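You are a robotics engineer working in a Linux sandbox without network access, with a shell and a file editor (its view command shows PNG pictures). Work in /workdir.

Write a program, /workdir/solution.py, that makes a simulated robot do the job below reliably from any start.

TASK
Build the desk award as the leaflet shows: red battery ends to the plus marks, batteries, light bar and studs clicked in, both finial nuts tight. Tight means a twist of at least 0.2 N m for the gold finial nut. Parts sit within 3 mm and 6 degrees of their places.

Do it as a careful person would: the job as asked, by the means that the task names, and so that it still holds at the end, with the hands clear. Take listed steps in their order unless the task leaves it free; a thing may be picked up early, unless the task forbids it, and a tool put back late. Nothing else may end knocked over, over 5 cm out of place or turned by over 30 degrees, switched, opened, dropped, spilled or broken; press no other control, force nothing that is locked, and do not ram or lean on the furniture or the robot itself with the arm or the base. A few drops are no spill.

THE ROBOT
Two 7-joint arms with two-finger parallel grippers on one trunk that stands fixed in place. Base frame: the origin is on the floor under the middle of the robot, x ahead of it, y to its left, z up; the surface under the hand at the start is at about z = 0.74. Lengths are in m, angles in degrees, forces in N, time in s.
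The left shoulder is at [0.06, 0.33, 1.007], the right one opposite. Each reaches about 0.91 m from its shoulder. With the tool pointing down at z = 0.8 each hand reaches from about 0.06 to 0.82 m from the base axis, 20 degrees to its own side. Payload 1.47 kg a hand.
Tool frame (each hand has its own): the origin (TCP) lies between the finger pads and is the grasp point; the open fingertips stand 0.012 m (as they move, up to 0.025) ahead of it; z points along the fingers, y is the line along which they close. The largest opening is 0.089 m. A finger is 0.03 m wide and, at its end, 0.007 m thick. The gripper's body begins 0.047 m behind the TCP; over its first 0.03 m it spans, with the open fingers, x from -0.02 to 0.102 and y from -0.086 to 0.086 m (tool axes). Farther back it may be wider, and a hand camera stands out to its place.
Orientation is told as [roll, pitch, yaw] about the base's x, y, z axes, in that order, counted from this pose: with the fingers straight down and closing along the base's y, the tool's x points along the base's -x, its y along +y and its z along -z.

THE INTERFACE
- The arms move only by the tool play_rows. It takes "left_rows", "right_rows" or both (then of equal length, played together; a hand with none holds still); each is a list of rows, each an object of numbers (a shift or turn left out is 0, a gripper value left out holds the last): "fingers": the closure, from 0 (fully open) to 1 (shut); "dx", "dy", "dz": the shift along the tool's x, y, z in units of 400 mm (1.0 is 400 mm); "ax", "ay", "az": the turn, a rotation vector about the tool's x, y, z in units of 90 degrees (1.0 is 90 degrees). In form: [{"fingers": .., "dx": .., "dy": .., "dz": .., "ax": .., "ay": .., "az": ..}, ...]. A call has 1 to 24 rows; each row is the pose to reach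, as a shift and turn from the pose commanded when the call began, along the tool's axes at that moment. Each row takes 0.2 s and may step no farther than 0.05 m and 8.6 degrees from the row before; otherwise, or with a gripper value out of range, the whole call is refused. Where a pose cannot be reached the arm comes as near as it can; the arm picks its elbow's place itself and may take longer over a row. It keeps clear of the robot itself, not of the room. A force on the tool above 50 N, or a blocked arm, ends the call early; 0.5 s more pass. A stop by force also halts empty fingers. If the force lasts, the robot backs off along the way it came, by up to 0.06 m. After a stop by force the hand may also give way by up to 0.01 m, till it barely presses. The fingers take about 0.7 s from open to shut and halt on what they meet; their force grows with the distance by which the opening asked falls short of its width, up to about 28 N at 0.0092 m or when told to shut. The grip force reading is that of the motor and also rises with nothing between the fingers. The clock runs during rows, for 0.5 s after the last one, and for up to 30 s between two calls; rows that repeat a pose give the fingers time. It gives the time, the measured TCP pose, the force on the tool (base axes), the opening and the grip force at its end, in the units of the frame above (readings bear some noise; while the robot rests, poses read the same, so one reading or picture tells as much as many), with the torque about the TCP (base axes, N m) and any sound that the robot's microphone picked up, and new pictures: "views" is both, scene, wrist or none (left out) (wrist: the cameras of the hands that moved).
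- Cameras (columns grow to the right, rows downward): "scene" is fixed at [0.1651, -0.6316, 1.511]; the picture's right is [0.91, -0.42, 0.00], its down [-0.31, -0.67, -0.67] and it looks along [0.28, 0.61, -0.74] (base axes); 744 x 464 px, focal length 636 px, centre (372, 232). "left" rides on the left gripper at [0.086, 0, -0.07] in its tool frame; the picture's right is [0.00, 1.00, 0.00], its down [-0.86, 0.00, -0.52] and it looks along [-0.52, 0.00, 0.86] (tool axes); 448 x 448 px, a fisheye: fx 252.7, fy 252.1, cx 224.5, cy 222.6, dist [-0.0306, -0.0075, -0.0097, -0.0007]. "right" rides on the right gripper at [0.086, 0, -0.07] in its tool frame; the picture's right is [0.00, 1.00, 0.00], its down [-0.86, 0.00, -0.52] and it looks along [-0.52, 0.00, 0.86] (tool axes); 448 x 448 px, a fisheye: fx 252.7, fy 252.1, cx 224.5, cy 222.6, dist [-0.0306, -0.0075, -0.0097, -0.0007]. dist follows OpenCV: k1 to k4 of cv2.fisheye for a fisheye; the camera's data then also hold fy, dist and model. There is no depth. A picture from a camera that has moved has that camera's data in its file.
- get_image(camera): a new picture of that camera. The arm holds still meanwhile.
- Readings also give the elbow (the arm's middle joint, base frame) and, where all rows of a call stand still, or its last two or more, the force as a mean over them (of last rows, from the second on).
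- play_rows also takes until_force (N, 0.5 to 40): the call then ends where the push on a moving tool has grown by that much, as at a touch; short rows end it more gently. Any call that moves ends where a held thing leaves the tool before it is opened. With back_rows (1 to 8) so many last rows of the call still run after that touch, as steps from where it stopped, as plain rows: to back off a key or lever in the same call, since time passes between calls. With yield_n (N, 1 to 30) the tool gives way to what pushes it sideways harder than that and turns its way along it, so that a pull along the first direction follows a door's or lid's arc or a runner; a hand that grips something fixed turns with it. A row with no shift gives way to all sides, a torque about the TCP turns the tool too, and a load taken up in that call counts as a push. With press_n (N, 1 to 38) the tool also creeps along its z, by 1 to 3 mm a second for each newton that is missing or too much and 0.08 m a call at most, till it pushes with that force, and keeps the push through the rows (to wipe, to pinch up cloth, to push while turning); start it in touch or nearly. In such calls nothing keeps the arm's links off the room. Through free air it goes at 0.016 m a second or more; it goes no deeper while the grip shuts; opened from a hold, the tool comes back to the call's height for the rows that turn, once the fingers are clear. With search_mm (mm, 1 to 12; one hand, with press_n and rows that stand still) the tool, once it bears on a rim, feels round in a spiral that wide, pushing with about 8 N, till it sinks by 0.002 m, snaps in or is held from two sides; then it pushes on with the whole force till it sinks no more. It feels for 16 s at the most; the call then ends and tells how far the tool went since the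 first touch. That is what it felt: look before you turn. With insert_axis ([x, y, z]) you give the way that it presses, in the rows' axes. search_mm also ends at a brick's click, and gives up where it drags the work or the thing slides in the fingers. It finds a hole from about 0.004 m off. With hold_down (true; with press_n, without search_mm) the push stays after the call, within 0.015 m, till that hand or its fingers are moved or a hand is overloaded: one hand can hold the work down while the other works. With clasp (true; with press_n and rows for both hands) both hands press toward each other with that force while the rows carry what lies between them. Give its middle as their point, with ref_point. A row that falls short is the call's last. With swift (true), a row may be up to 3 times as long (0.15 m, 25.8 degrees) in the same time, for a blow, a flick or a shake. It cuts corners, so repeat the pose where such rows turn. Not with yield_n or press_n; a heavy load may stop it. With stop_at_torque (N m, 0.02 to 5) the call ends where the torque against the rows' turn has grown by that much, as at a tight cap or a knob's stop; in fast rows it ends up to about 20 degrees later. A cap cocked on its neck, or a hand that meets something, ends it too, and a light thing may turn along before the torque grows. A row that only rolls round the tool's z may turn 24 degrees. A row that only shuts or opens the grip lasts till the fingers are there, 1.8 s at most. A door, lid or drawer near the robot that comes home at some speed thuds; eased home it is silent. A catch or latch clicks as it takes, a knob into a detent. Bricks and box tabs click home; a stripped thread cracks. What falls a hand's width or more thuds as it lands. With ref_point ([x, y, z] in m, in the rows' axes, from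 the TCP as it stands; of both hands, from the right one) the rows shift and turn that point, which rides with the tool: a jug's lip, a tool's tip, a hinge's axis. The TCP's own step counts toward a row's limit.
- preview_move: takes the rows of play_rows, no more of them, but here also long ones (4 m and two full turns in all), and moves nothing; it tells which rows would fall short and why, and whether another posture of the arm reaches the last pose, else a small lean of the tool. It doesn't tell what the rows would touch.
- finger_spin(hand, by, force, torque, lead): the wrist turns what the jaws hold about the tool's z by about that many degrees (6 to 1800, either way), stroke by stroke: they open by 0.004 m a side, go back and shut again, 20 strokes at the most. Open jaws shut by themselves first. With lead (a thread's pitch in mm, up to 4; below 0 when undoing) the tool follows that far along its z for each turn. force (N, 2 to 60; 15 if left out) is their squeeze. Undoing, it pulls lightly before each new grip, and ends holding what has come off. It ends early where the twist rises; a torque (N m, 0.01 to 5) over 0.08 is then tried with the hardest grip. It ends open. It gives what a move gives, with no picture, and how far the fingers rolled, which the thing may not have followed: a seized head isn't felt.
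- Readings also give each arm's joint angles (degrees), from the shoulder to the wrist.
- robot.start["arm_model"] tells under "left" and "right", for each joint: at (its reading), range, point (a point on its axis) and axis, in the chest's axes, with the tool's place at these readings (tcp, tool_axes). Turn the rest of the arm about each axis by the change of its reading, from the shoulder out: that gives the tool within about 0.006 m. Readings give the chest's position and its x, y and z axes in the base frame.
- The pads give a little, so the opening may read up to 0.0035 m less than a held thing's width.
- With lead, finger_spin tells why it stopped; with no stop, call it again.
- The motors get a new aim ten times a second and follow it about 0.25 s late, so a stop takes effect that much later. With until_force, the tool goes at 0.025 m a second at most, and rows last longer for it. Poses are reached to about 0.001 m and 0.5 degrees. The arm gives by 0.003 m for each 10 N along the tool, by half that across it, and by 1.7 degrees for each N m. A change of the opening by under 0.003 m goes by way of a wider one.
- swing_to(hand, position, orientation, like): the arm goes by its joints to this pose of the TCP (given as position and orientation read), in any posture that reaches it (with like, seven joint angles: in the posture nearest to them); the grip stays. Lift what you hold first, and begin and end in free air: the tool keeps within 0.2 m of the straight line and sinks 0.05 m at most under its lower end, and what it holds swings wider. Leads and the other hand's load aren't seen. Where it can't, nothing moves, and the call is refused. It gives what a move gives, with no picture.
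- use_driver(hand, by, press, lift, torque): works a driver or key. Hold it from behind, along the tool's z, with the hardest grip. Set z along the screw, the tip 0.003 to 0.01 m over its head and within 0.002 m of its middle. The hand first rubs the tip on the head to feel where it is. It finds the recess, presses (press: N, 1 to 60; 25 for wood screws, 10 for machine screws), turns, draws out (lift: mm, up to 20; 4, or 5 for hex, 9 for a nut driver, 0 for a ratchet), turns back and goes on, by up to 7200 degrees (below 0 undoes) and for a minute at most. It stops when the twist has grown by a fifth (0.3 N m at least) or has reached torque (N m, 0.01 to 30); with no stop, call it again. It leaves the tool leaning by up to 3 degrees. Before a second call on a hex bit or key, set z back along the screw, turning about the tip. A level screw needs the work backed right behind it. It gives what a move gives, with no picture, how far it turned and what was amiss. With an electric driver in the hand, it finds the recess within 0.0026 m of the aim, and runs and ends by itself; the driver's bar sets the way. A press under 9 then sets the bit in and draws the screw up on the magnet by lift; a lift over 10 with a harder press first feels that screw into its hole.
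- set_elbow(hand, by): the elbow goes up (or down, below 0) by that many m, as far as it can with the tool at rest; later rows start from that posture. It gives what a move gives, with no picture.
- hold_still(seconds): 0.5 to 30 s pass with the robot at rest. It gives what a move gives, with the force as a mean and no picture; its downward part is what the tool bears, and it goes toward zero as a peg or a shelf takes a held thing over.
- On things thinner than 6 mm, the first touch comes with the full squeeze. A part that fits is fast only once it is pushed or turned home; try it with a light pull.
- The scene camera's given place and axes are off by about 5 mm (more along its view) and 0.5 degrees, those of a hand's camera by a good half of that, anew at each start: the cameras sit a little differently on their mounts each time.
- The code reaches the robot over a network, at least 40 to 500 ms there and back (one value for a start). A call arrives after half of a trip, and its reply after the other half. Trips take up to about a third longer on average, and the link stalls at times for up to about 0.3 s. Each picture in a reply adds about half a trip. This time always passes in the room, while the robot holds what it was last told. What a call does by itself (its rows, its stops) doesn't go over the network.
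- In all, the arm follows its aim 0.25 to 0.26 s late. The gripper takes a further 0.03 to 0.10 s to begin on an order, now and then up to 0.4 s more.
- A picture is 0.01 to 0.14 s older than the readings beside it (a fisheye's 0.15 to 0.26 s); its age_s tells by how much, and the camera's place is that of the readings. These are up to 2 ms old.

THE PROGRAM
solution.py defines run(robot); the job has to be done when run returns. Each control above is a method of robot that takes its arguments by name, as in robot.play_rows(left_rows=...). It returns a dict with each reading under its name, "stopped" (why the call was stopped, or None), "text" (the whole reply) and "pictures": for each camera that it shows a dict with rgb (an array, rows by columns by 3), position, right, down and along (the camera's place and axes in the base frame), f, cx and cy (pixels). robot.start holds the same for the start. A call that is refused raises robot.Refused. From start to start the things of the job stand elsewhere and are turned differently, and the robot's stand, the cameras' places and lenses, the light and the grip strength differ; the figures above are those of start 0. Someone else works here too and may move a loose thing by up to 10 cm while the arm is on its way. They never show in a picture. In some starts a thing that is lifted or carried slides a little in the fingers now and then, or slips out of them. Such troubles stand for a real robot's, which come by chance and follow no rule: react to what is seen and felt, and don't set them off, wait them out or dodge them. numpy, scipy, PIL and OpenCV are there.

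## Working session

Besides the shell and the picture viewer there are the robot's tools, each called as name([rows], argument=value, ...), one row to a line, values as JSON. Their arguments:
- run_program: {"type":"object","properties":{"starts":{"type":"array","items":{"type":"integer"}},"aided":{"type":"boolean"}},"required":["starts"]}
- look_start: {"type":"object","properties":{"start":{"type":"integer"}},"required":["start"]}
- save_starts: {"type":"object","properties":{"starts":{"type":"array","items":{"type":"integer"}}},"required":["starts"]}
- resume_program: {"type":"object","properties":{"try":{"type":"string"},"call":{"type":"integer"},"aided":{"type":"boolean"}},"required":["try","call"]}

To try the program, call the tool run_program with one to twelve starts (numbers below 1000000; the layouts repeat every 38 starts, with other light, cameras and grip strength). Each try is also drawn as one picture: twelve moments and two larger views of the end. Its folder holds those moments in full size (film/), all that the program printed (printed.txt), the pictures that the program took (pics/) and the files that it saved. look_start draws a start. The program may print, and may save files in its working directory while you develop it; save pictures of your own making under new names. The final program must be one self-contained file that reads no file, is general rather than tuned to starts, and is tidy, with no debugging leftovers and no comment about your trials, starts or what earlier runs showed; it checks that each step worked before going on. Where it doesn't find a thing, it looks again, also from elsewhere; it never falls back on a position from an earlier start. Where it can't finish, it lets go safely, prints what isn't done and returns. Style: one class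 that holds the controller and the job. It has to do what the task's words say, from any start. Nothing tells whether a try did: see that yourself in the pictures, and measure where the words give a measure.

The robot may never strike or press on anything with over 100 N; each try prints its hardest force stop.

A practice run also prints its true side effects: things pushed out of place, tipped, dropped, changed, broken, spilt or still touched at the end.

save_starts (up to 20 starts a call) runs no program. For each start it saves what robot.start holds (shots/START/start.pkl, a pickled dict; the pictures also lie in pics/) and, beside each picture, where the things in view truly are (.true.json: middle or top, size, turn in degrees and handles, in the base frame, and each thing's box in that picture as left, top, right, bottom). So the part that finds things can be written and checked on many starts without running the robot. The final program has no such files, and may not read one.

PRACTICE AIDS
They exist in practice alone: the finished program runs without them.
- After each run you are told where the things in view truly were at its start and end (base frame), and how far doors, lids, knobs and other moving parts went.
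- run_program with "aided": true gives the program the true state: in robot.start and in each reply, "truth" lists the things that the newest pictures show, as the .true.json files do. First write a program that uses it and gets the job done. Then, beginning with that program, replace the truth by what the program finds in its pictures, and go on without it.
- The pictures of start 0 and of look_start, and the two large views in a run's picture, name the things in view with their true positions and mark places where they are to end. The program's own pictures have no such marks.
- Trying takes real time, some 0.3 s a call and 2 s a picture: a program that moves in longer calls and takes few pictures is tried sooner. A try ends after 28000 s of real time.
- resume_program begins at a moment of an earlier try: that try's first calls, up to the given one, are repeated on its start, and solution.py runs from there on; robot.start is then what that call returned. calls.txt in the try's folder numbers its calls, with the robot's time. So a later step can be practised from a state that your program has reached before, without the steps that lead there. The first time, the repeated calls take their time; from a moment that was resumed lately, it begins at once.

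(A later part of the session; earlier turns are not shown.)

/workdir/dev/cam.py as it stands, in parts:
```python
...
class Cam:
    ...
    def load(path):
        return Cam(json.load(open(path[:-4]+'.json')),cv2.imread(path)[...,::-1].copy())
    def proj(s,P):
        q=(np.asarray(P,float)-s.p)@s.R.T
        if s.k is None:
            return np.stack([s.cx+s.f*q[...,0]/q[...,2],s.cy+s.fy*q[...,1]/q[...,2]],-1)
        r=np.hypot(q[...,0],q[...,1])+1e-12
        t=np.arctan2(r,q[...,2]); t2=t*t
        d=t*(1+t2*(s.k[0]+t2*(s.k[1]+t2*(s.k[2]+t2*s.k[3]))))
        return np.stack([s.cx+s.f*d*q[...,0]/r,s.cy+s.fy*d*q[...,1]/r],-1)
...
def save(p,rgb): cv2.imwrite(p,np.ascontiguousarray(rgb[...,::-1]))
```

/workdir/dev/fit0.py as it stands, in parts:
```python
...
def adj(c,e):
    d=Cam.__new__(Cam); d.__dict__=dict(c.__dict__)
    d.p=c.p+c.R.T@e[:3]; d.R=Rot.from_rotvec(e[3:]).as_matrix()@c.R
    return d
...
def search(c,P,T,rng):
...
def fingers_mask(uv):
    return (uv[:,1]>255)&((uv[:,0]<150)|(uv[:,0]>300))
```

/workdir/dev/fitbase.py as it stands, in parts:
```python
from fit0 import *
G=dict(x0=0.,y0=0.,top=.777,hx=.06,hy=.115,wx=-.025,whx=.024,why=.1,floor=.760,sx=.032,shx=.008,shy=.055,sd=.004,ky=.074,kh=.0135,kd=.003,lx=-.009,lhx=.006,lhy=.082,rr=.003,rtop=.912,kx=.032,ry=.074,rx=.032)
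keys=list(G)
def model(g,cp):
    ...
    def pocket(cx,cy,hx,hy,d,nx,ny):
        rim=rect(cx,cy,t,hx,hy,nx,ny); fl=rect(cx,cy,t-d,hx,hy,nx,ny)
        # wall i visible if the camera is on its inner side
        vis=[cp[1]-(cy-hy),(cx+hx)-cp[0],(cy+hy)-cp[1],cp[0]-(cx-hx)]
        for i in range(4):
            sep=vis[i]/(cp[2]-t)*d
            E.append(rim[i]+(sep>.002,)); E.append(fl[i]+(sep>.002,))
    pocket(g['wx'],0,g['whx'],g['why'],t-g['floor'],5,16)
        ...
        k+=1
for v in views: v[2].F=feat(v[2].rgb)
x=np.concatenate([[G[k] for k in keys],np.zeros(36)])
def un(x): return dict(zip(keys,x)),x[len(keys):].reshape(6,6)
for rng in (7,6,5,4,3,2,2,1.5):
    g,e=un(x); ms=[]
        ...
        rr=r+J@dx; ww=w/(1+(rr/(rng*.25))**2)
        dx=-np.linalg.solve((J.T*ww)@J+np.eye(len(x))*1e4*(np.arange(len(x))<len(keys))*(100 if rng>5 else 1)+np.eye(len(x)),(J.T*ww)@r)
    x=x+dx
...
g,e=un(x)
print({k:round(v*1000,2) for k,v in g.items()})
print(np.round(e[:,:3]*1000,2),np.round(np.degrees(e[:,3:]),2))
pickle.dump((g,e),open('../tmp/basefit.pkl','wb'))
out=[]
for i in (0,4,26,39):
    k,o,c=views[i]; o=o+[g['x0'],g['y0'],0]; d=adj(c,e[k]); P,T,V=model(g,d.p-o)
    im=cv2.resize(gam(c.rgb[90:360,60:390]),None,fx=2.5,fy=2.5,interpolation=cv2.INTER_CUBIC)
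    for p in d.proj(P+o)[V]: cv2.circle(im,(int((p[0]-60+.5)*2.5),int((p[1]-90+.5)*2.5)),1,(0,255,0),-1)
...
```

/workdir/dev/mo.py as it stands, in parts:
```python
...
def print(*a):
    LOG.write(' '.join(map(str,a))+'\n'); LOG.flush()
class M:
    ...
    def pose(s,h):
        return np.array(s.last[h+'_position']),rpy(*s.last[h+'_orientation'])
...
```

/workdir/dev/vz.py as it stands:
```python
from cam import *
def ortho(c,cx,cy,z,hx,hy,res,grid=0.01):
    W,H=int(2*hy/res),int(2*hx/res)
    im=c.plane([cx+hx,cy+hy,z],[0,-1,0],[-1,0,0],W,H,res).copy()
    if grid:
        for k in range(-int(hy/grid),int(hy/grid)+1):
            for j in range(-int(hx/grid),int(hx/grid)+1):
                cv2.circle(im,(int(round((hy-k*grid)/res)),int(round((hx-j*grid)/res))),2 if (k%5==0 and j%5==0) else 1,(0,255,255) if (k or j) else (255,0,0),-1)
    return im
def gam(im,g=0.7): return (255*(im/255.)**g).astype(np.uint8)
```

View /workdir/tmp/a.png

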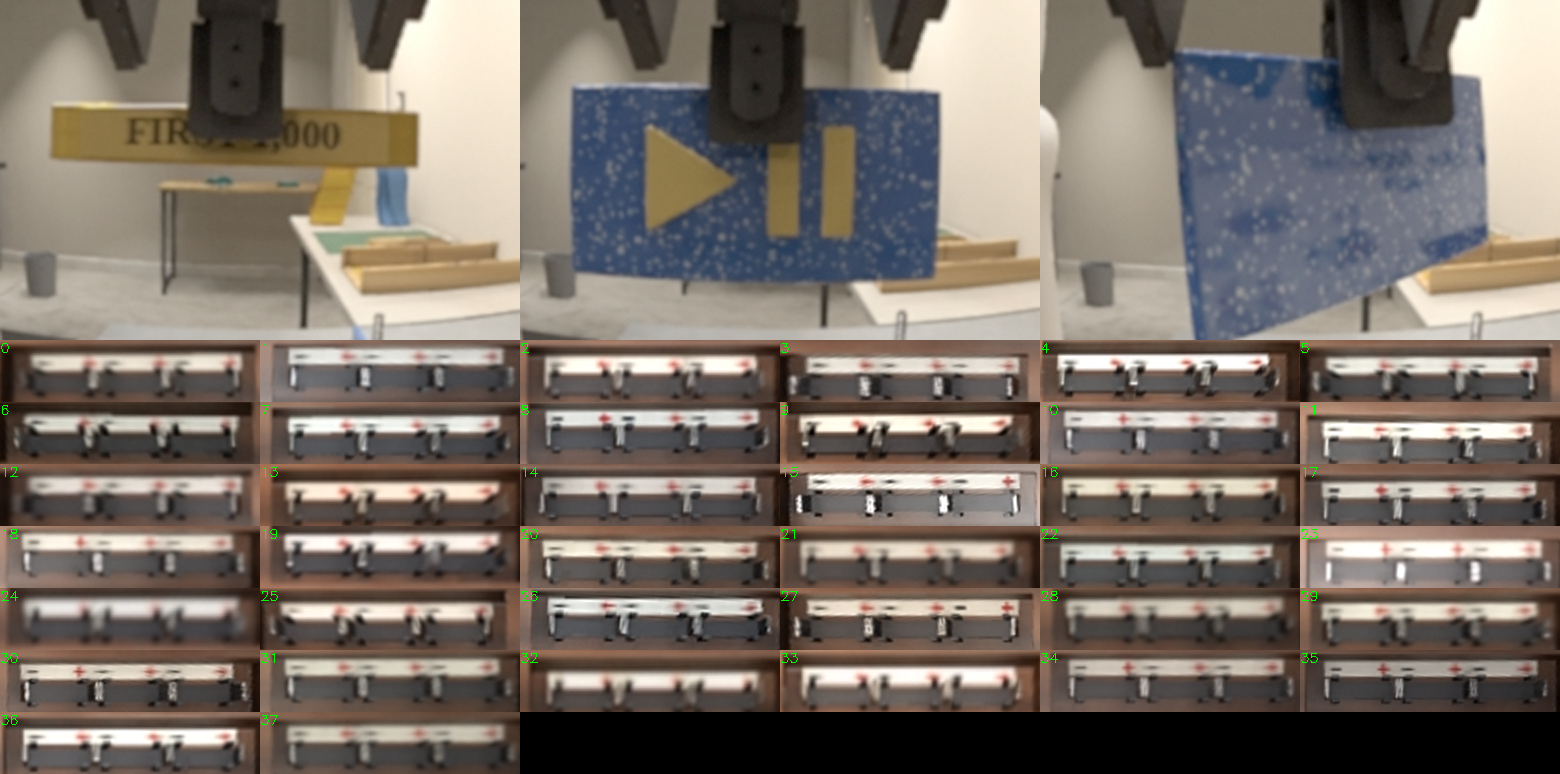

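```bash
cd /workdir/dev; python3 - <<'E'
s=open('fitbase.py').read()
s=s.replace("for v in views: v[2].F","for n in ('003','005','006','007','009','010','011'): views+=[(4,np.array([.423,.03,0]),Cam.load(f'../runs/006_start31/pics/{n}_right.png'))]*3\nfor v in views: v[2].F")
s=s.replace("G=dict(x0=0.,y0=0.,top=.777,hx=.06,hy=.115,wx=-.025,whx=.024,why=.1,floor=.760,sx=.032,shx=.008,shy=.055,sd=.004,ky=.074,kh=.0135,kd=.003,lx=-.009,lhx=.006,lhy=.082,rr=.003,rtop=.912,kx=.032,ry=.074,rx=.032)","G=dict(x0=0.002,y0=0.,top=.781,hx=.06,hy=.115,wx=-.026,whx=.024,why=.1,floor=.764,sx=.031,shx=.008,shy=.0555,sd=.006,ky=.075,kh=.014,kd=.005,lx=-.0085,lhx=.006,lhy=.085,rr=.003,rtop=.912,kx=.031,ry=.075,rx=.031)")
s=s.replace("sep>.002","sep>.0015").replace("(7,6,5,4,3,2,2,1.5)","(7,6,5,4,3,2,2,2,1.5,1.5,1.5)").replace("(100 if rng>5 else 1)","(1e5 if rng>3.5 else 1)").replace("round(v*1000,2)","float(round(v*1000,2))").replace("(0,4,26,39)","(48,51,54,66)").replace("c.rgb[90:360,60:390]","c.rgb[90:360,20:430]").replace("p[0]-60","p[0]-20").replace("2.5","2")
open('fitbase.py','w').write(s)
E
time python3 fitbase.py; grep -E '^(3[0-9]|4[0-2]) ' ../runs/006_start31/log.txt | sed 's/err.*J/J/' | cut -c1-140
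```

```text
7 0.6938246025599475 13401
6 0.5561017592596572 13422
5 0.5152099457449699 13320
4 0.4807225252657281 13236
3 0.36692369853708756 13147
2 0.32058417779509046 11295
2 0.33347204210524545 10333
2 0.3323242850623298 10341
1.5 0.3193746928886472 10179
1.5 0.3222197786566332 10169
1.5 0.3219576450308921 10167
{'x0': 2.35, 'y0': 0.85, 'top': 778.72, 'hx': 59.8, 'hy': 114.83, 'wx': -25.99, 'whx': 23.92, 'why': 99.96, 'floor': 761.6, 'sx': 31.0, 'shx': 8.27, 'shy': 54.44, 'sd': 0.26, 'ky': 74.98, 'kh': 14.01, 'kd': 0.23, 'lx': -8.61, 'lhx': 6.3, 'lhy': 85.21, 'rr': 2.73, 'rtop': 910.91, 'kx': 30.94, 'ry': 75.06, 'rx': 30.94}
[[ 1.78 -1.21 -0.97]
 [ 0.94 -0.39 -0.62]
 [-2.37  2.5   1.35]
 [-4.59  2.58  1.69]
 [-1.5   0.07 -0.73]
 [ 1.72 -1.81  0.79]] [[ 0.26 -0.2  -0.1 ]
 [ 0.05 -0.2  -0.02]
 [ 0.11  0.15  0.33]
 [-0.2  -0.75  0.05]
 [ 0.09  0.02  0.27]
 [ 0.11 -0.17 -0.1 ]]
31  r t 81.5 dt 1.2 p [ 2.4640e-01 -6.0000e-04  1.0005e+00] J [33.4, -20.8, 23.9, 130.3, 8.7, 68.9, -127.5]
32  r t 83.5 dt 1.1 p [0.2464 0.0012 0.7766] J [32.2, 6.1, 27.6, 147.7, -6.6, 26.9, -114.7]
33  r t 84.4 dt 0.5 p [ 2.471e-01 -5.000e-04  7.757e-01] J [32.1, 6.1, 27.5, 147.9, -6.6, 26.7, -114.7]
34 grip r t 85.8 dt 1.3 p [ 2.471e-01 -5.000e-04  7.757e-01] J [32.1, 6.1, 27.5, 147.9, -6.7, 26.7, -114.7]
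35  r t 87.8 dt 3.1 p [ 0.2474 -0.0015  1.0015] J [33.0, -20.9, 24.1, 130.2, 8.8, 69.1, -127.6]
37  r t 96.3 dt 3.5 p [ 0.38   -0.0302  1.0298] J [-27.4, -18.5, 62.2, 114.3, 16.9, 75.4, 118.9]
38  l t 99.5 dt 3.5 p [0.3797 0.046  1.047 ] J [-15.1, -28.5, 27.9, 143.2, 77.4, 73.9, 68.1]
39  r t 102.5 dt 3.0 p [ 0.3801 -0.0306  1.0307] J [-6.3, -21.2, 21.1, 147.1, 87.4, 72.3, 56.6]
41  l t 104.9 dt 2.0 p [0.3593 0.4186 1.081 ] J [-37.6, -33.5, 14.9, 127.2, 8.5, 85.7, 64.4]
42  r t 109.1 dt 4.5 p [ 0.2646 -0.0046  1.004 ] J [-33.1, -67.4, 55.8, 130.3, 60.0, 97.3, 175.4]
real	0m45.431s
user	0m46.747s
sys	0m0.352s
```

View /workdir/tmp/a.png

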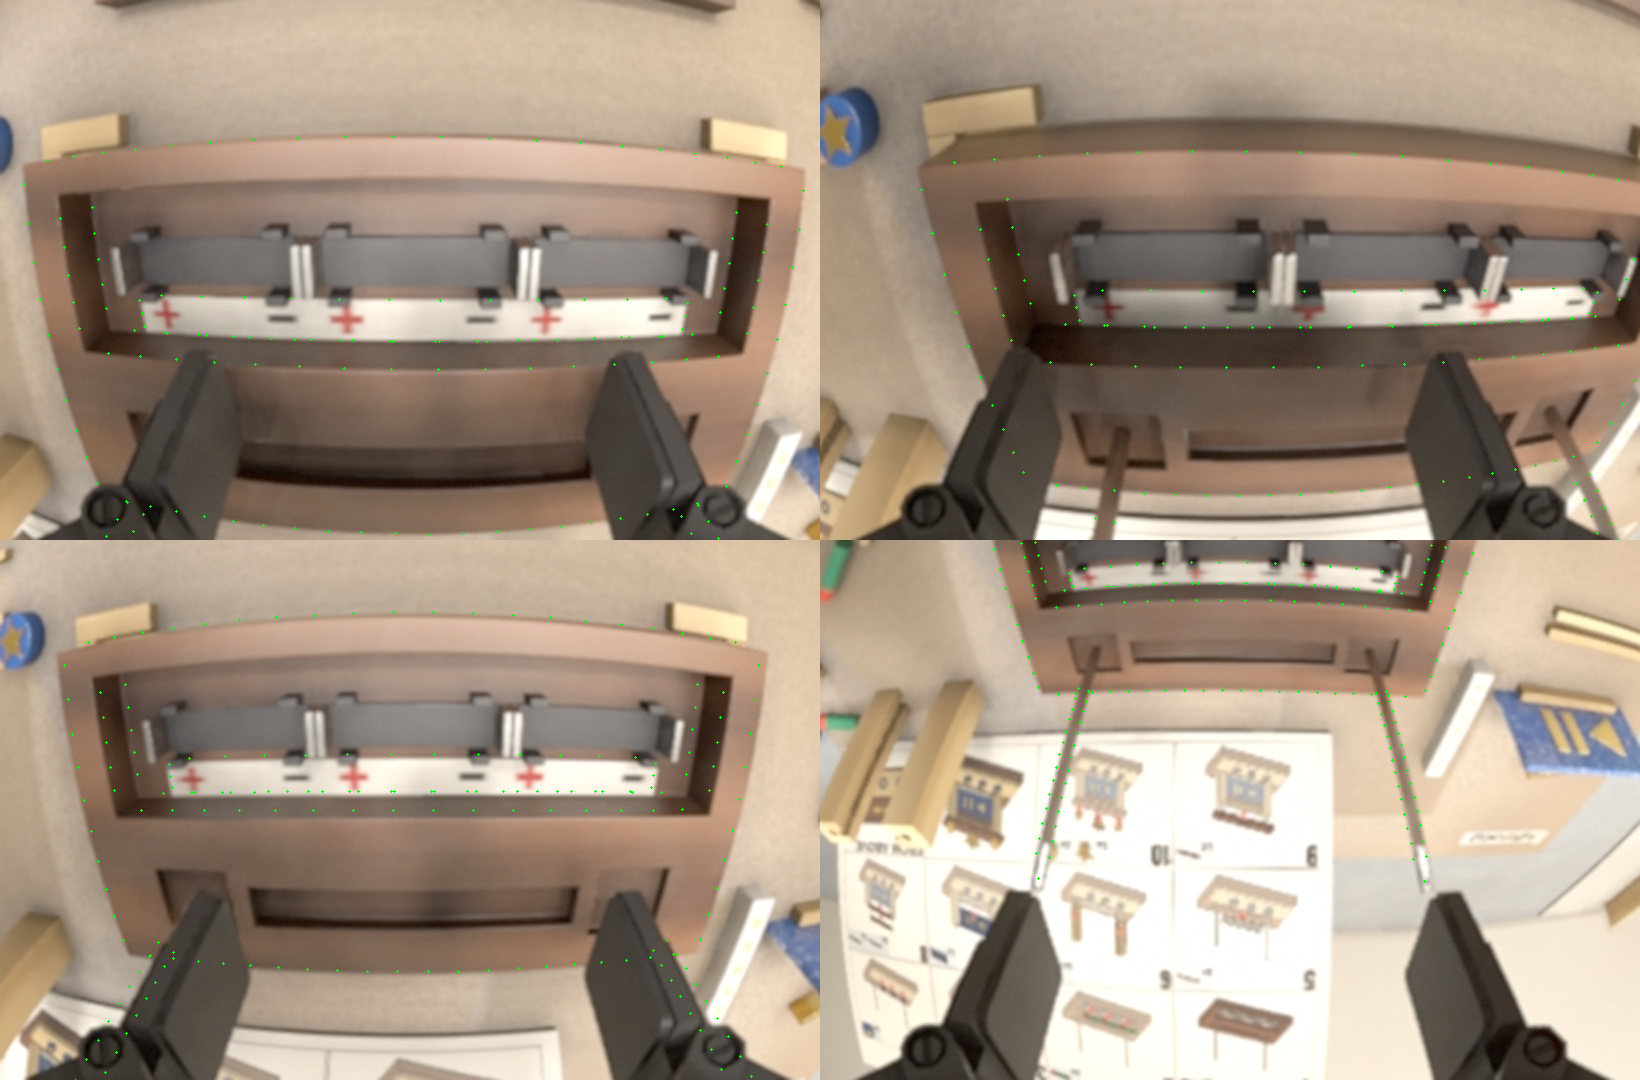

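```bash
cd /workdir/dev; cat > pv.py <<'E'
s=open('fitbase.py').read()
exec(s[:s.index('x=np.concatenate')])
g,e=pickle.load(open('../tmp/basefit.pkl','rb'))
g.update(sd=.006,kd=.005,rtop=.915)
for i,(k,o,c) in enumerate(views):
    if i>=48 and (i-48)%3: continue
    if i<32 and i%8 not in (0,3,5,6): continue
    o=o+[g['x0'],g['y0'],0]; x=np.zeros(3)
    d=adj(c,e[k]); P,T,V=model(g,d.p-o)
    for rng in (6,4,3,2,2):
        q,n,w=search(d,P+o+x,T,rng); w=w*V*~fingers_mask(q)
        f=lambda x:((d.proj(P+o+x)-q)*n).sum(1)
        r=f(x);J=np.stack([(f(x+np.eye(3)[j]*1e-5)-r)/1e-5 for j in range(3)],1);dx=np.zeros(3)
        for it in range(5):
            rr=r+J@dx; ww=w/(1+(rr/(rng*.25))**2); dx=-np.linalg.solve((J.T*ww)@J,(J.T*ww)@r)
        x+=dx
    print(i,k,np.round(x*1000,1),round(np.median(np.abs(rr[w>.3])),2),end=' | ' if i%2==0 and i<48 else '\n')
E
python3 pv.py; sed -n 1,12p ../runs/006_start31/log.txt | cut -c1-110; cat ../runs/006_start31/pics/00{5,6,7}_right.json | tr '}' '\n' | cut -c1-140,255-
```

```text
0 0 [-0.8  0.1  0.3] 0.15 | 3 0 [-0.5 -0.3  0.3] 0.22
5 0 [-0.4 -0.   0.7] 0.21
6 0 [-0.  -0.1  0.2] 0.26 | 8 1 [-0.6 -1.   5.9] 0.25 | 11 1 [ 0.1 -0.3 -0.2] 0.13
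13 1 [-0.8 -0.2 -0.8] 0.23
14 1 [-0.2 -1.  -0.2] 0.18 | 16 2 [ 0.  -0.1  0.3] 0.14 | 19 2 [ 0.  -0.  -0.7] 0.16
21 2 [0.1 0.3 0.1] 0.21
22 2 [0.3 0.2 0.6] 0.33 | 24 3 [-2.  -2.   5.7] 0.36 | 27 3 [-0.  -0.6  0.2] 0.24
29 3 [-0.6 -0.3 -1.2] 0.4
30 3 [ 0.4 -1.6 -0.5] 0.33 | 32 4 [-0.6 -0.2  0. ] 0.15 | 33 4 [-0.8  0.1 -0.2] 0.16
34 4 [-0.6  0.1 -0.6] 0.3 | 35 4 [-1.1  0.4 -1. ] 0.18
36 4 [-0.5  0.9 -0.3] 0.17 | 37 4 [-0.4  0.9 -0.5] 0.24
38 4 [-0.5  0.5 -0.1] 0.24 | 39 4 [-0.2  0.  -0.1] 0.19
40 5 [ 0.7 -0.6  4.4] 0.2 | 41 5 [ 0.8 -1.2 -0.7] 0.24
42 5 [0.5 0.2 0. ] 0.14 | 43 5 [ 0.2  0.3 -0.1] 0.13
44 5 [ 0.2  0.3 -0.6] 0.24 | 45 5 [-0.  -0.5 -1. ] 0.17
46 5 [ 0.8 -1.  -0.7] 0.15 | 47 5 [ 0.9 -1.1 -0.7] 0.22
48 4 [ 0.1  0.  -0. ] 0.24
51 4 [-0.   0.1 -0. ] 0.25
54 4 [0.2 0.2 2.9] 0.55
57 4 [-0.  -0.1  0. ] 0.18
60 4 [ 0.2  0.1 -0.2] 0.16
63 4 [-0.2 -0.   0.8] 0.21
66 4 [ 0.1  0.3 -0.2] 0.15
1  l t 2.8 dt 1.5 p [0.3    0.5006 1.05  ] err [0.  0.6 0. ] [0.1 0.  0.2] F [-0.2, 0.7, 0.8] T [-0.01, 0.01, 
2  r t 4.3 dt 0.9 p [0.3595 0.0294 1.0001] err [-0.5 -0.6  0.1] [-0.2 -0.1 -0. ] F [0.3, -0.3, -0.3] T [0.02, 
3  r t 6.7 dt 3.2 p [0.4281 0.03   0.8025] err [-0.6  0.   0.5] [-0.1  -0.1   0.13] F [-3.7, 0.4, -1.0] T [-0.
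4  r t 8.5 dt 2.6 p [ 0.4208 -0.01    0.8051] err [-0.5  0.   1.2] [0.  0.1 0. ] F [0.1, 0.1, 0.5] T [-0.02, 0
5  r t 10.3 dt 2.9 p [0.4402 0.0302 0.8338] err [-3.2  0.2 -1.2] [ 0.2  -0.2  -0.33] F [-6.2, -2.6, -0.6] T [0
6  r t 12.7 dt 3.0 p [0.3159 0.0286 0.9799] err [ 0.7 -1.4  0.6] [ 0.  -0.1  0. ] F [0.3, -0.9, 0.1] T [-0.03,
7  r t 14.7 dt 2.7 p [0.39   0.1089 0.9916] err [-0.2 -1.1  0.3] [ 0.  -0.1  0. ] F [0.1, -0.3, 0.1] T [-0.02,
8  r t 17.1 dt 2.7 p [ 0.3396 -0.0688  0.9918] err [-0.6  1.2  0.5] [ 0.  -0.1  0. ] F [0.5, -0.2, 1.3] T [-0.
9  r t 19.3 dt 2.6 p [0.396  0.0304 0.9635] err [-0.4  0.4  0.3] [-0.18  0.1   0.12] F [0.7, -0.4, -0.3] T [0.
10  r t 22.9 dt 2.2 p [ 0.3594 -0.2003  1.0504] err [-0.6 -0.3  0.4] [ 0.2 -0.1  0.2] F [-0.8, -1.1, 0.6] T [0
12  l t 28.5 dt 1.1 p [0.3599 0.4196 1.0803] err [-0.1 -0.4  0.3] [0.1 0.1 0. ] F [0.1, -1.1, -0.2] T [-0.04, 
13  r t 31.3 dt 1.5 p [ 0.3565 -0.1313  1.0002] err [-0.5 -0.3  0.2] [0.2 0.  0.3] F [0.0, -0.3, -0.4] T [0.01
{"position": [0.3344, -0.009, 0.8747], "right": [-0.0002, 1.0, 0.0007], "down": [0.8568, -0.0002, 0.5157], "along": [0.5157, 0.0007, -0.8568eye", "age_s": 0.196
{"position": [0.3674, 0.031, 0.9171], "right": [0.0049, 1.0, 0.0044], "down": [0.9314, -0.0061, 0.3639], "along": [0.3639, 0.0024, -0.9314],e", "age_s": 0.189
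{"position": [0.2295, 0.0294, 1.0496], "right": [-0.0007, 1.0, 0.0001], "down": [0.8548, 0.0005, 0.5189], "along": [0.5189, 0.0005, -0.8548]ye", "age_s": 0.205
```

```bash
cd /workdir
cd dev; python3 -c "
from fit0 import *
g,e=pickle.load(open('../tmp/basefit.pkl','rb'))
a=Cam.load('../runs/004_start0/pics/057_right.png');b=Cam.load('../runs/004_start0/pics/093_left.png')
r1=np.hstack([gam(ortho(a,.30,.15,.761,.04,.07,0.00025),1),gam(ortho(b,.30,.15,.761,.04,.07,0.00025),1)])
c=adj(Cam.load('../runs/006_start31/pics/009_right.png'),e[4]);d=adj(Cam.load('../runs/006_start31/pics/010_right.png'),e[4])
r1=np.hstack([r1,gam(ortho(c,.52,.19,.761,.08,.06,0.0005),1),np.zeros((320,240,3),np.uint8)])
r2=np.hstack([gam(ortho(c,.425,.28,.752,.18,.15,0.0005),1),gam(ortho(d,.425,-.12,.752,.18,.25,0.0005),1)])
save('../tmp/a.png',np.vstack([r1,r2]))
"
```

```text
(no output)
```

View /workdir/tmp/a.png

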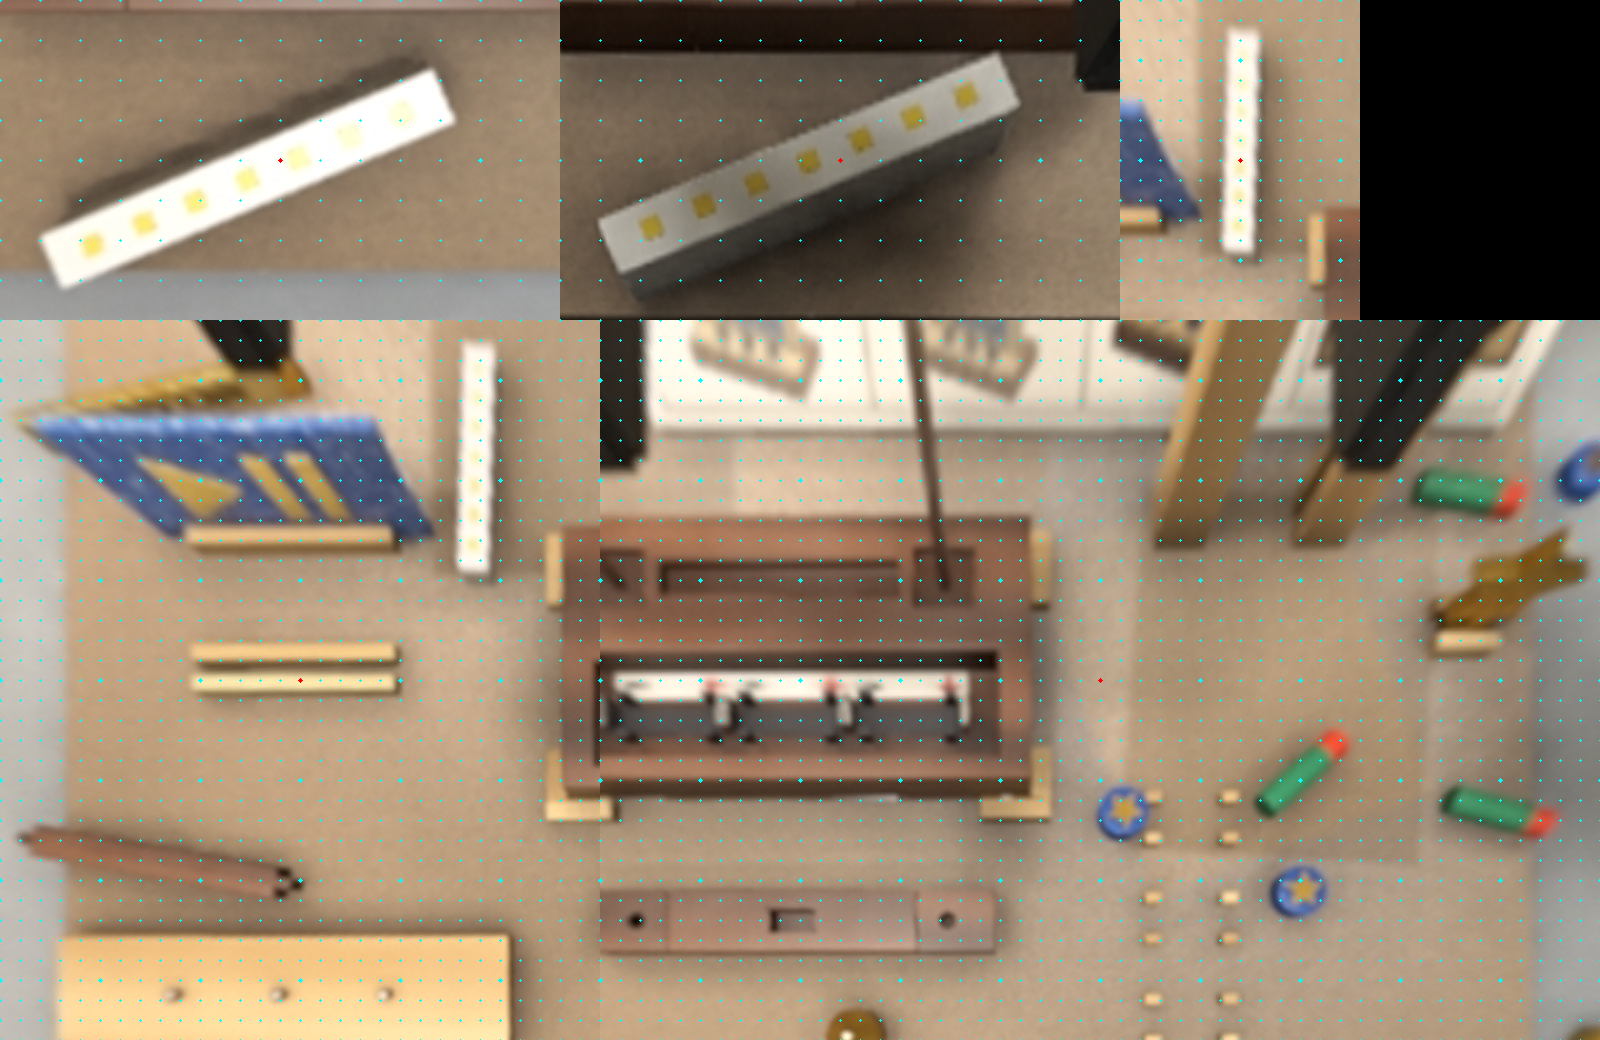

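```bash
cd /workdir
cat > dev/mo.py <<'E'
import time, math, os, numpy as np
from scipy.spatial.transform import Rotation as Rot
R0=np.diag([-1.,1,-1])
CAMP=np.array([0.086,0,-0.07])
SH={'left':np.array([.06,.33,1.007]),'right':np.array([.06,-.33,1.007])}
def rpy(r=0,p=0,y=0): return Rot.from_euler('xyz',[r,p,y],degrees=True).as_matrix()@R0
def rv(v): return Rot.from_rotvec(v,degrees=True).as_matrix()
def split(R):
    z=-R[:,2]; ax=np.cross([0,0,1],z); n=np.linalg.norm(ax)
    t=ax/n*math.degrees(math.atan2(n,z[2])) if n>1e-9 else np.zeros(3)
    Y=rv(-t)@R@R0
    return t,math.degrees(math.atan2(Y[1,0],Y[0,0]))
def join(t,y): return rv(t)@rv([0,0,y])@R0
def az(h,p): return math.degrees(math.atan2(p[1]-SH[h][1],p[0]-SH[h][0]))
def tip(w): return .012+math.sqrt(.055**2-(.035465-(.089-w)/2)**2)-.042039
LOG=open('log.txt','w')
def print(*a):
    LOG.write(' '.join(map(str,a))+'\n'); LOG.flush()
class M:
    def __init__(s,robot):
        s.robot=robot; s.last=robot.start; s.n=0; s.t0=time.time()
    def pose(s,h):
        return np.array(s.last[h+'_position']),rpy(*s.last[h+'_orientation'])
    def call(s,name,**k):
        s.n+=1
        r=getattr(s.robot,name)(**k)
        if 'left_position' in r: s.last=r
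        extra={k_:v for k_,v in r.items() if not k_.startswith(('left_','right_','chest','left j','right j')) and k_ not in ('text','t','truth','pictures','stopped','taken','stops so far')}
        if extra or r['stopped']: print('   >>',s.n,name,r['stopped'] or '',extra)
        return r
    def rel(s,h):
        j=s.last[h+'_joint angles'][6]
        p,R=s.pose(h); g=split(R)[1]-az(h,p); a=j+180 if h=='left' else 180-j
        return a+(g-a+180)%360-180
    def show(s,h,tag=''):
        p1,R1=s.pose(h); r=s.last
        print('*',s.n,tag,h[0],'t',r['t'],'p %.1f %.1f %.1f'%tuple(p1*1000),r[h+'_orientation'],'F',r[h+'_wrist_force'],'T',r[h+'_wrist_torque'],'w',r[h+'_grip_width'],r[h+'_finger_force'],'J3,7',r[h+'_joint angles'][2::4])
    def rows(s,h,poses,f=None,**k):
        p0,Ra=s.pose(h); rows=[]
        for p,R in poses:
            a=Ra.T@(p-p0)/.4; b=Rot.from_matrix(Ra.T@R).as_rotvec(degrees=True)/90
            row={k_:float(v) for k_,v in zip(['dx','dy','dz','ax','ay','az'],[*a,*b])}
            if f is not None: row['fingers']=f
            rows.append(row)
        return s.call('play_rows',**{h+'_rows':rows},**k)
    def move(s,h,p,R=None,f=None,step=0.045,hold=0,views=None,**k):
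        p0,Ra=s.pose(h); p=np.array(p,float)
        if R is None: R=Ra
        t0,y0=split(Ra); t1,y1=split(R)
        want=s.rel(h)+(y1-y0)-(az(h,p)-az(h,p0))
        y1+=want%360-want
        if abs(y1-y0)>300 and abs((y1-y0+180)%360-180)<3 and np.linalg.norm(p-p0)<.15: y1=y0+(y1-y0+180)%360-180
        n=max(1,math.ceil(np.linalg.norm(p-p0)/step),math.ceil((abs(y1-y0)+np.linalg.norm(t1-t0))/8.))
        poses=[(p0+(p-p0)*u,join(t0+(t1-t0)*u,y0+(y1-y0)*u)) for u in np.arange(1,n+1)/n]
        poses+=[poses[-1]]*hold
        for i in range(0,len(poses),21):
            r=s.rows(h,poses[i:i+21],f,**k,**({'views':views} if views and i+21>=len(poses) else {}))
            if r['stopped']: break
        return r
    def view(s,h,target,dist,pitch=0,yaw=0,roll=0):
        R=rpy(roll,pitch,yaw)
        al=R@np.array([-.5176,0,.8556])
        p=np.array(target)-al*dist-R@CAMP
        return s.move(h,p,R,hold=4,views='wrist')
    def grip(s,h,w=None,**k):
        f=1.0 if w is None else float(np.clip(1-w/0.0888,0,1))
        r=s.rows(h,[s.pose(h)]*3,f,**k); s.show(h,'grip'); return r
    def fine(s,h,p,R=None,**k):
        p=np.array(p,float)
        if R is None: R=s.pose(h)[1]
        for i in range(4):
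            s.move(h,p,R,hold=2,**k)
            if np.abs(p-s.pose(h)[0]).max()<.0004: break
    def down(s,h,d,force,step=.004):
        p,R=s.pose(h); s.move(h,p-[0,0,d],R,step=step,until_force=force); s.show(h,'down%g'%force)
    def press(s,h,n,rows=6,**k):
        R=s.pose(h)[1]
        s.rows(h,[s.pose(h)]*rows,press_n=n,insert_axis=[float(v) for v in R.T@[0,0,-1]],**k); s.show(h,'press%g %s'%(n,k))
    def up(s,h,z,**k):
        p,R=s.pose(h); s.move(h,[p[0],p[1],z],R,**k)
    def take(s,h,xy,tipz,yaw,w,op,up=.97):
        R=rpy(0,0,yaw)
        s.up(h,max(up,s.pose(h)[0][2])); s.move(h,[*xy,up],R,f=1-op/.0888)
        s.move(h,[*xy,tipz+tip(w)+.03],R,hold=2,views='wrist')
        s.fine(h,[*xy,tipz+tip(w)],R); s.grip(h,views='wrist'); p,Rm=s.pose(h); s.up(h,up,hold=2,views='wrist')
        return p-[*xy,tipz+tip(w)]
E
cat dev/mo.py > solution.py; cat >> solution.py <<'E'
import socket
def run(robot):
    m=M(robot); print(socket.gethostname(),os.cpu_count(),os.getcwd())
    B=np.array([0.4254,0.0309,0.779]); h='right'
    m.move('left',[0.3,0.55,1.05],rpy(0,0,90))
    m.call('set_elbow',hand='right',by=.2); m.show(h,'elbow')
    for (x,y,th),k in zip([(.376,-.219,-48),(.514,-.301,-100),(.357,-.316,-105)],(0,1,-1)):
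        m.take(h,(x,y),.7525,th,.014,.03)
        t=np.array([0,-6.,0]) if k else np.zeros(3); R=join(t,-90)
        seat=B+[-.026,.057*k,-.009]-R[:,2]*(tip(.014)-.0035)
        m.move(h,[*seat[:2],.97],R); m.fine(h,seat+[0,0,.02],R); m.call('get_image',camera=h); print('seat',seat); m.show(h)
        m.down(h,.026,5); m.press(h,10); m.press(h,20); m.grip(h,.019,views='wrist'); m.up(h,.85,hold=2,views='wrist'); m.show(h); m.up(h,.97)
    m.move(h,[.3,-.4,1.0],rpy(0,0,-90)); h='left'
    m.take(h,(.27,.28),.7555,90,.056,.08)
    seat=B+[-.026,0,.0015+tip(.056)]
    m.move(h,[*seat[:2],.97],rpy(0,0,90)); m.fine(h,seat+[0,0,.015]); m.call('get_image',camera=h); print('seat',seat); m.show(h)
    m.down(h,.02,5); m.press(h,10); m.grip(h,.066); m.up(h,.87,hold=2,views='wrist'); m.show(h); m.up(h,.97)
    m.move(h,[.3,.5,1.0],rpy(0,0,90)); h='right'
    for (x,y,z,th),k in zip([(.357,-.131,.749,-180),(.318,-.218,.749,-180),(.534,-.37,.74,-90)],(0,1,-1)):
        m.take(h,(x,y),z+.002 if k else z+.0065,th,.024,.04)
        seat=B+[-.026,.05*k,.010+(.002 if k else .0065)+tip(.024)]
        m.move(h,[*seat[:2],.97],rpy(0,0,180)); m.fine(h,seat+[.002*(k<0),0,.015]); m.call('get_image',camera=h); print('seat',seat); m.show(h)
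        m.down(h,.02,5)
        if k<0: m.press(h,20,search_mm=4)
        else: m.press(h,10); m.press(h,20)
        m.grip(h,.032); m.up(h,.86,hold=2,views='wrist'); m.up(h,.97)
    m.move(h,[.3,-.4,1.0],rpy(0,0,-90)); h='left'
    th=178.5
    m.take(h,(.529+.022,.190-.0006),.756,th,.015,.035)
    seat=B+[.031,-.022,.002+tip(.015)]
    m.move(h,[*seat[:2],.97],rpy(0,0,90)); m.move(h,seat+[0,0,.06],until_force=5);m.show(h); m.fine(h,seat+[0,0,.025]); m.call('get_image',camera=h); print('seat',seat); m.show(h)
    m.down(h,.03,5); m.call('get_image',camera='scene'); m.press(h,10); m.press(h,20); m.grip(h,.022); m.up(h,.86,hold=2,views='wrist'); m.up(h,.97)
    m.view(h,B,.22,0,20)
    m.move(h,[.3,.5,1.0],rpy(0,0,90))
E
```

```text
(no output)
```

run_program(starts=[31], aided=true)

```text
start 31: the program ran to its end; ended at 260 s after 163 calls; force stops 1, the hardest at 60 N; side effects: none; picture: runs/007_start31/film.png
truly, at the start (base frame, m): maple battery cover middle [0.27, 0.28, 0.76], turned -90.0 degrees; grooved maple pillar middle [0.505, -0.16, 0.809], turned -90.0 degrees; grooved maple pillar middle [0.505, -0.23, 0.809], turned 90.0 degrees; blue play panel middle [0.499, 0.28, 0.784], turned -90.0 degrees; walnut middle rail middle [0.334, 0.345, 0.755], turned -100.0 degrees; gold name panel middle [0.557, 0.339, 0.759], turned -77.0 degrees; walnut top beam middle [0.303, 0.03, 0.756], turned -90.0 degrees; gold star crest middle [0.45, -0.3, 0.78], turned -90.0 degrees; green battery cell middle [0.376, -0.219, 0.756], turned -48.0 degrees; green battery cell middle [0.514, -0.301, 0.756], turned -100.0 degrees; green battery cell middle [0.357, -0.316, 0.756], turned -105.0 degrees; blue star stud middle [0.357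, -0.131, 0.754], turned 23.0 degrees; blue star stud middle [0.318, -0.218, 0.754], turned -18.0 degrees; blue star stud middle [0.534, -0.37, 0.745], turned 134.0 degrees; gold finial nut middle [0.238, -0.377, 0.754], turned 28.0 degrees; gold finial nut middle [0.247, 0.0, 0.763], turned 27.0 degrees
truly, at the end (base frame, m): maple battery cover middle [0.399, 0.031, 0.785], turned -90.0 degrees; grooved maple pillar middle [0.505, -0.16, 0.809], turned -90.0 degrees; grooved maple pillar middle [0.505, -0.23, 0.809], turned 90.0 degrees; blue play panel middle [0.499, 0.28, 0.784], turned -90.0 degrees; walnut middle rail middle [0.334, 0.345, 0.755], turned -100.0 degrees; gold name panel middle [0.557, 0.339, 0.759], turned -77.0 degrees; walnut top beam middle [0.303, 0.03, 0.756], turned -90.0 degrees; gold star crest middle [0.45, -0.3, 0.78], turned -90.0 degrees; blue star stud middle [0.399, 0.031, 0.797], turned 24.0 degrees; blue star stud middle [0.399, 0.081, 0.797], turned -18.0 degrees; blue star stud middle [0.399, -0.019, 0.797], turned 43.0 degrees; gold finial nut middle [0.238, -0.377, 0.754], turned 28.0 degrees; gold finial nut middle [0.247, 0.0, 0.763], turned 27.0 degrees; white light bar middle [0.461, 0.028, 0.787], turned -90.0 degrees
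```

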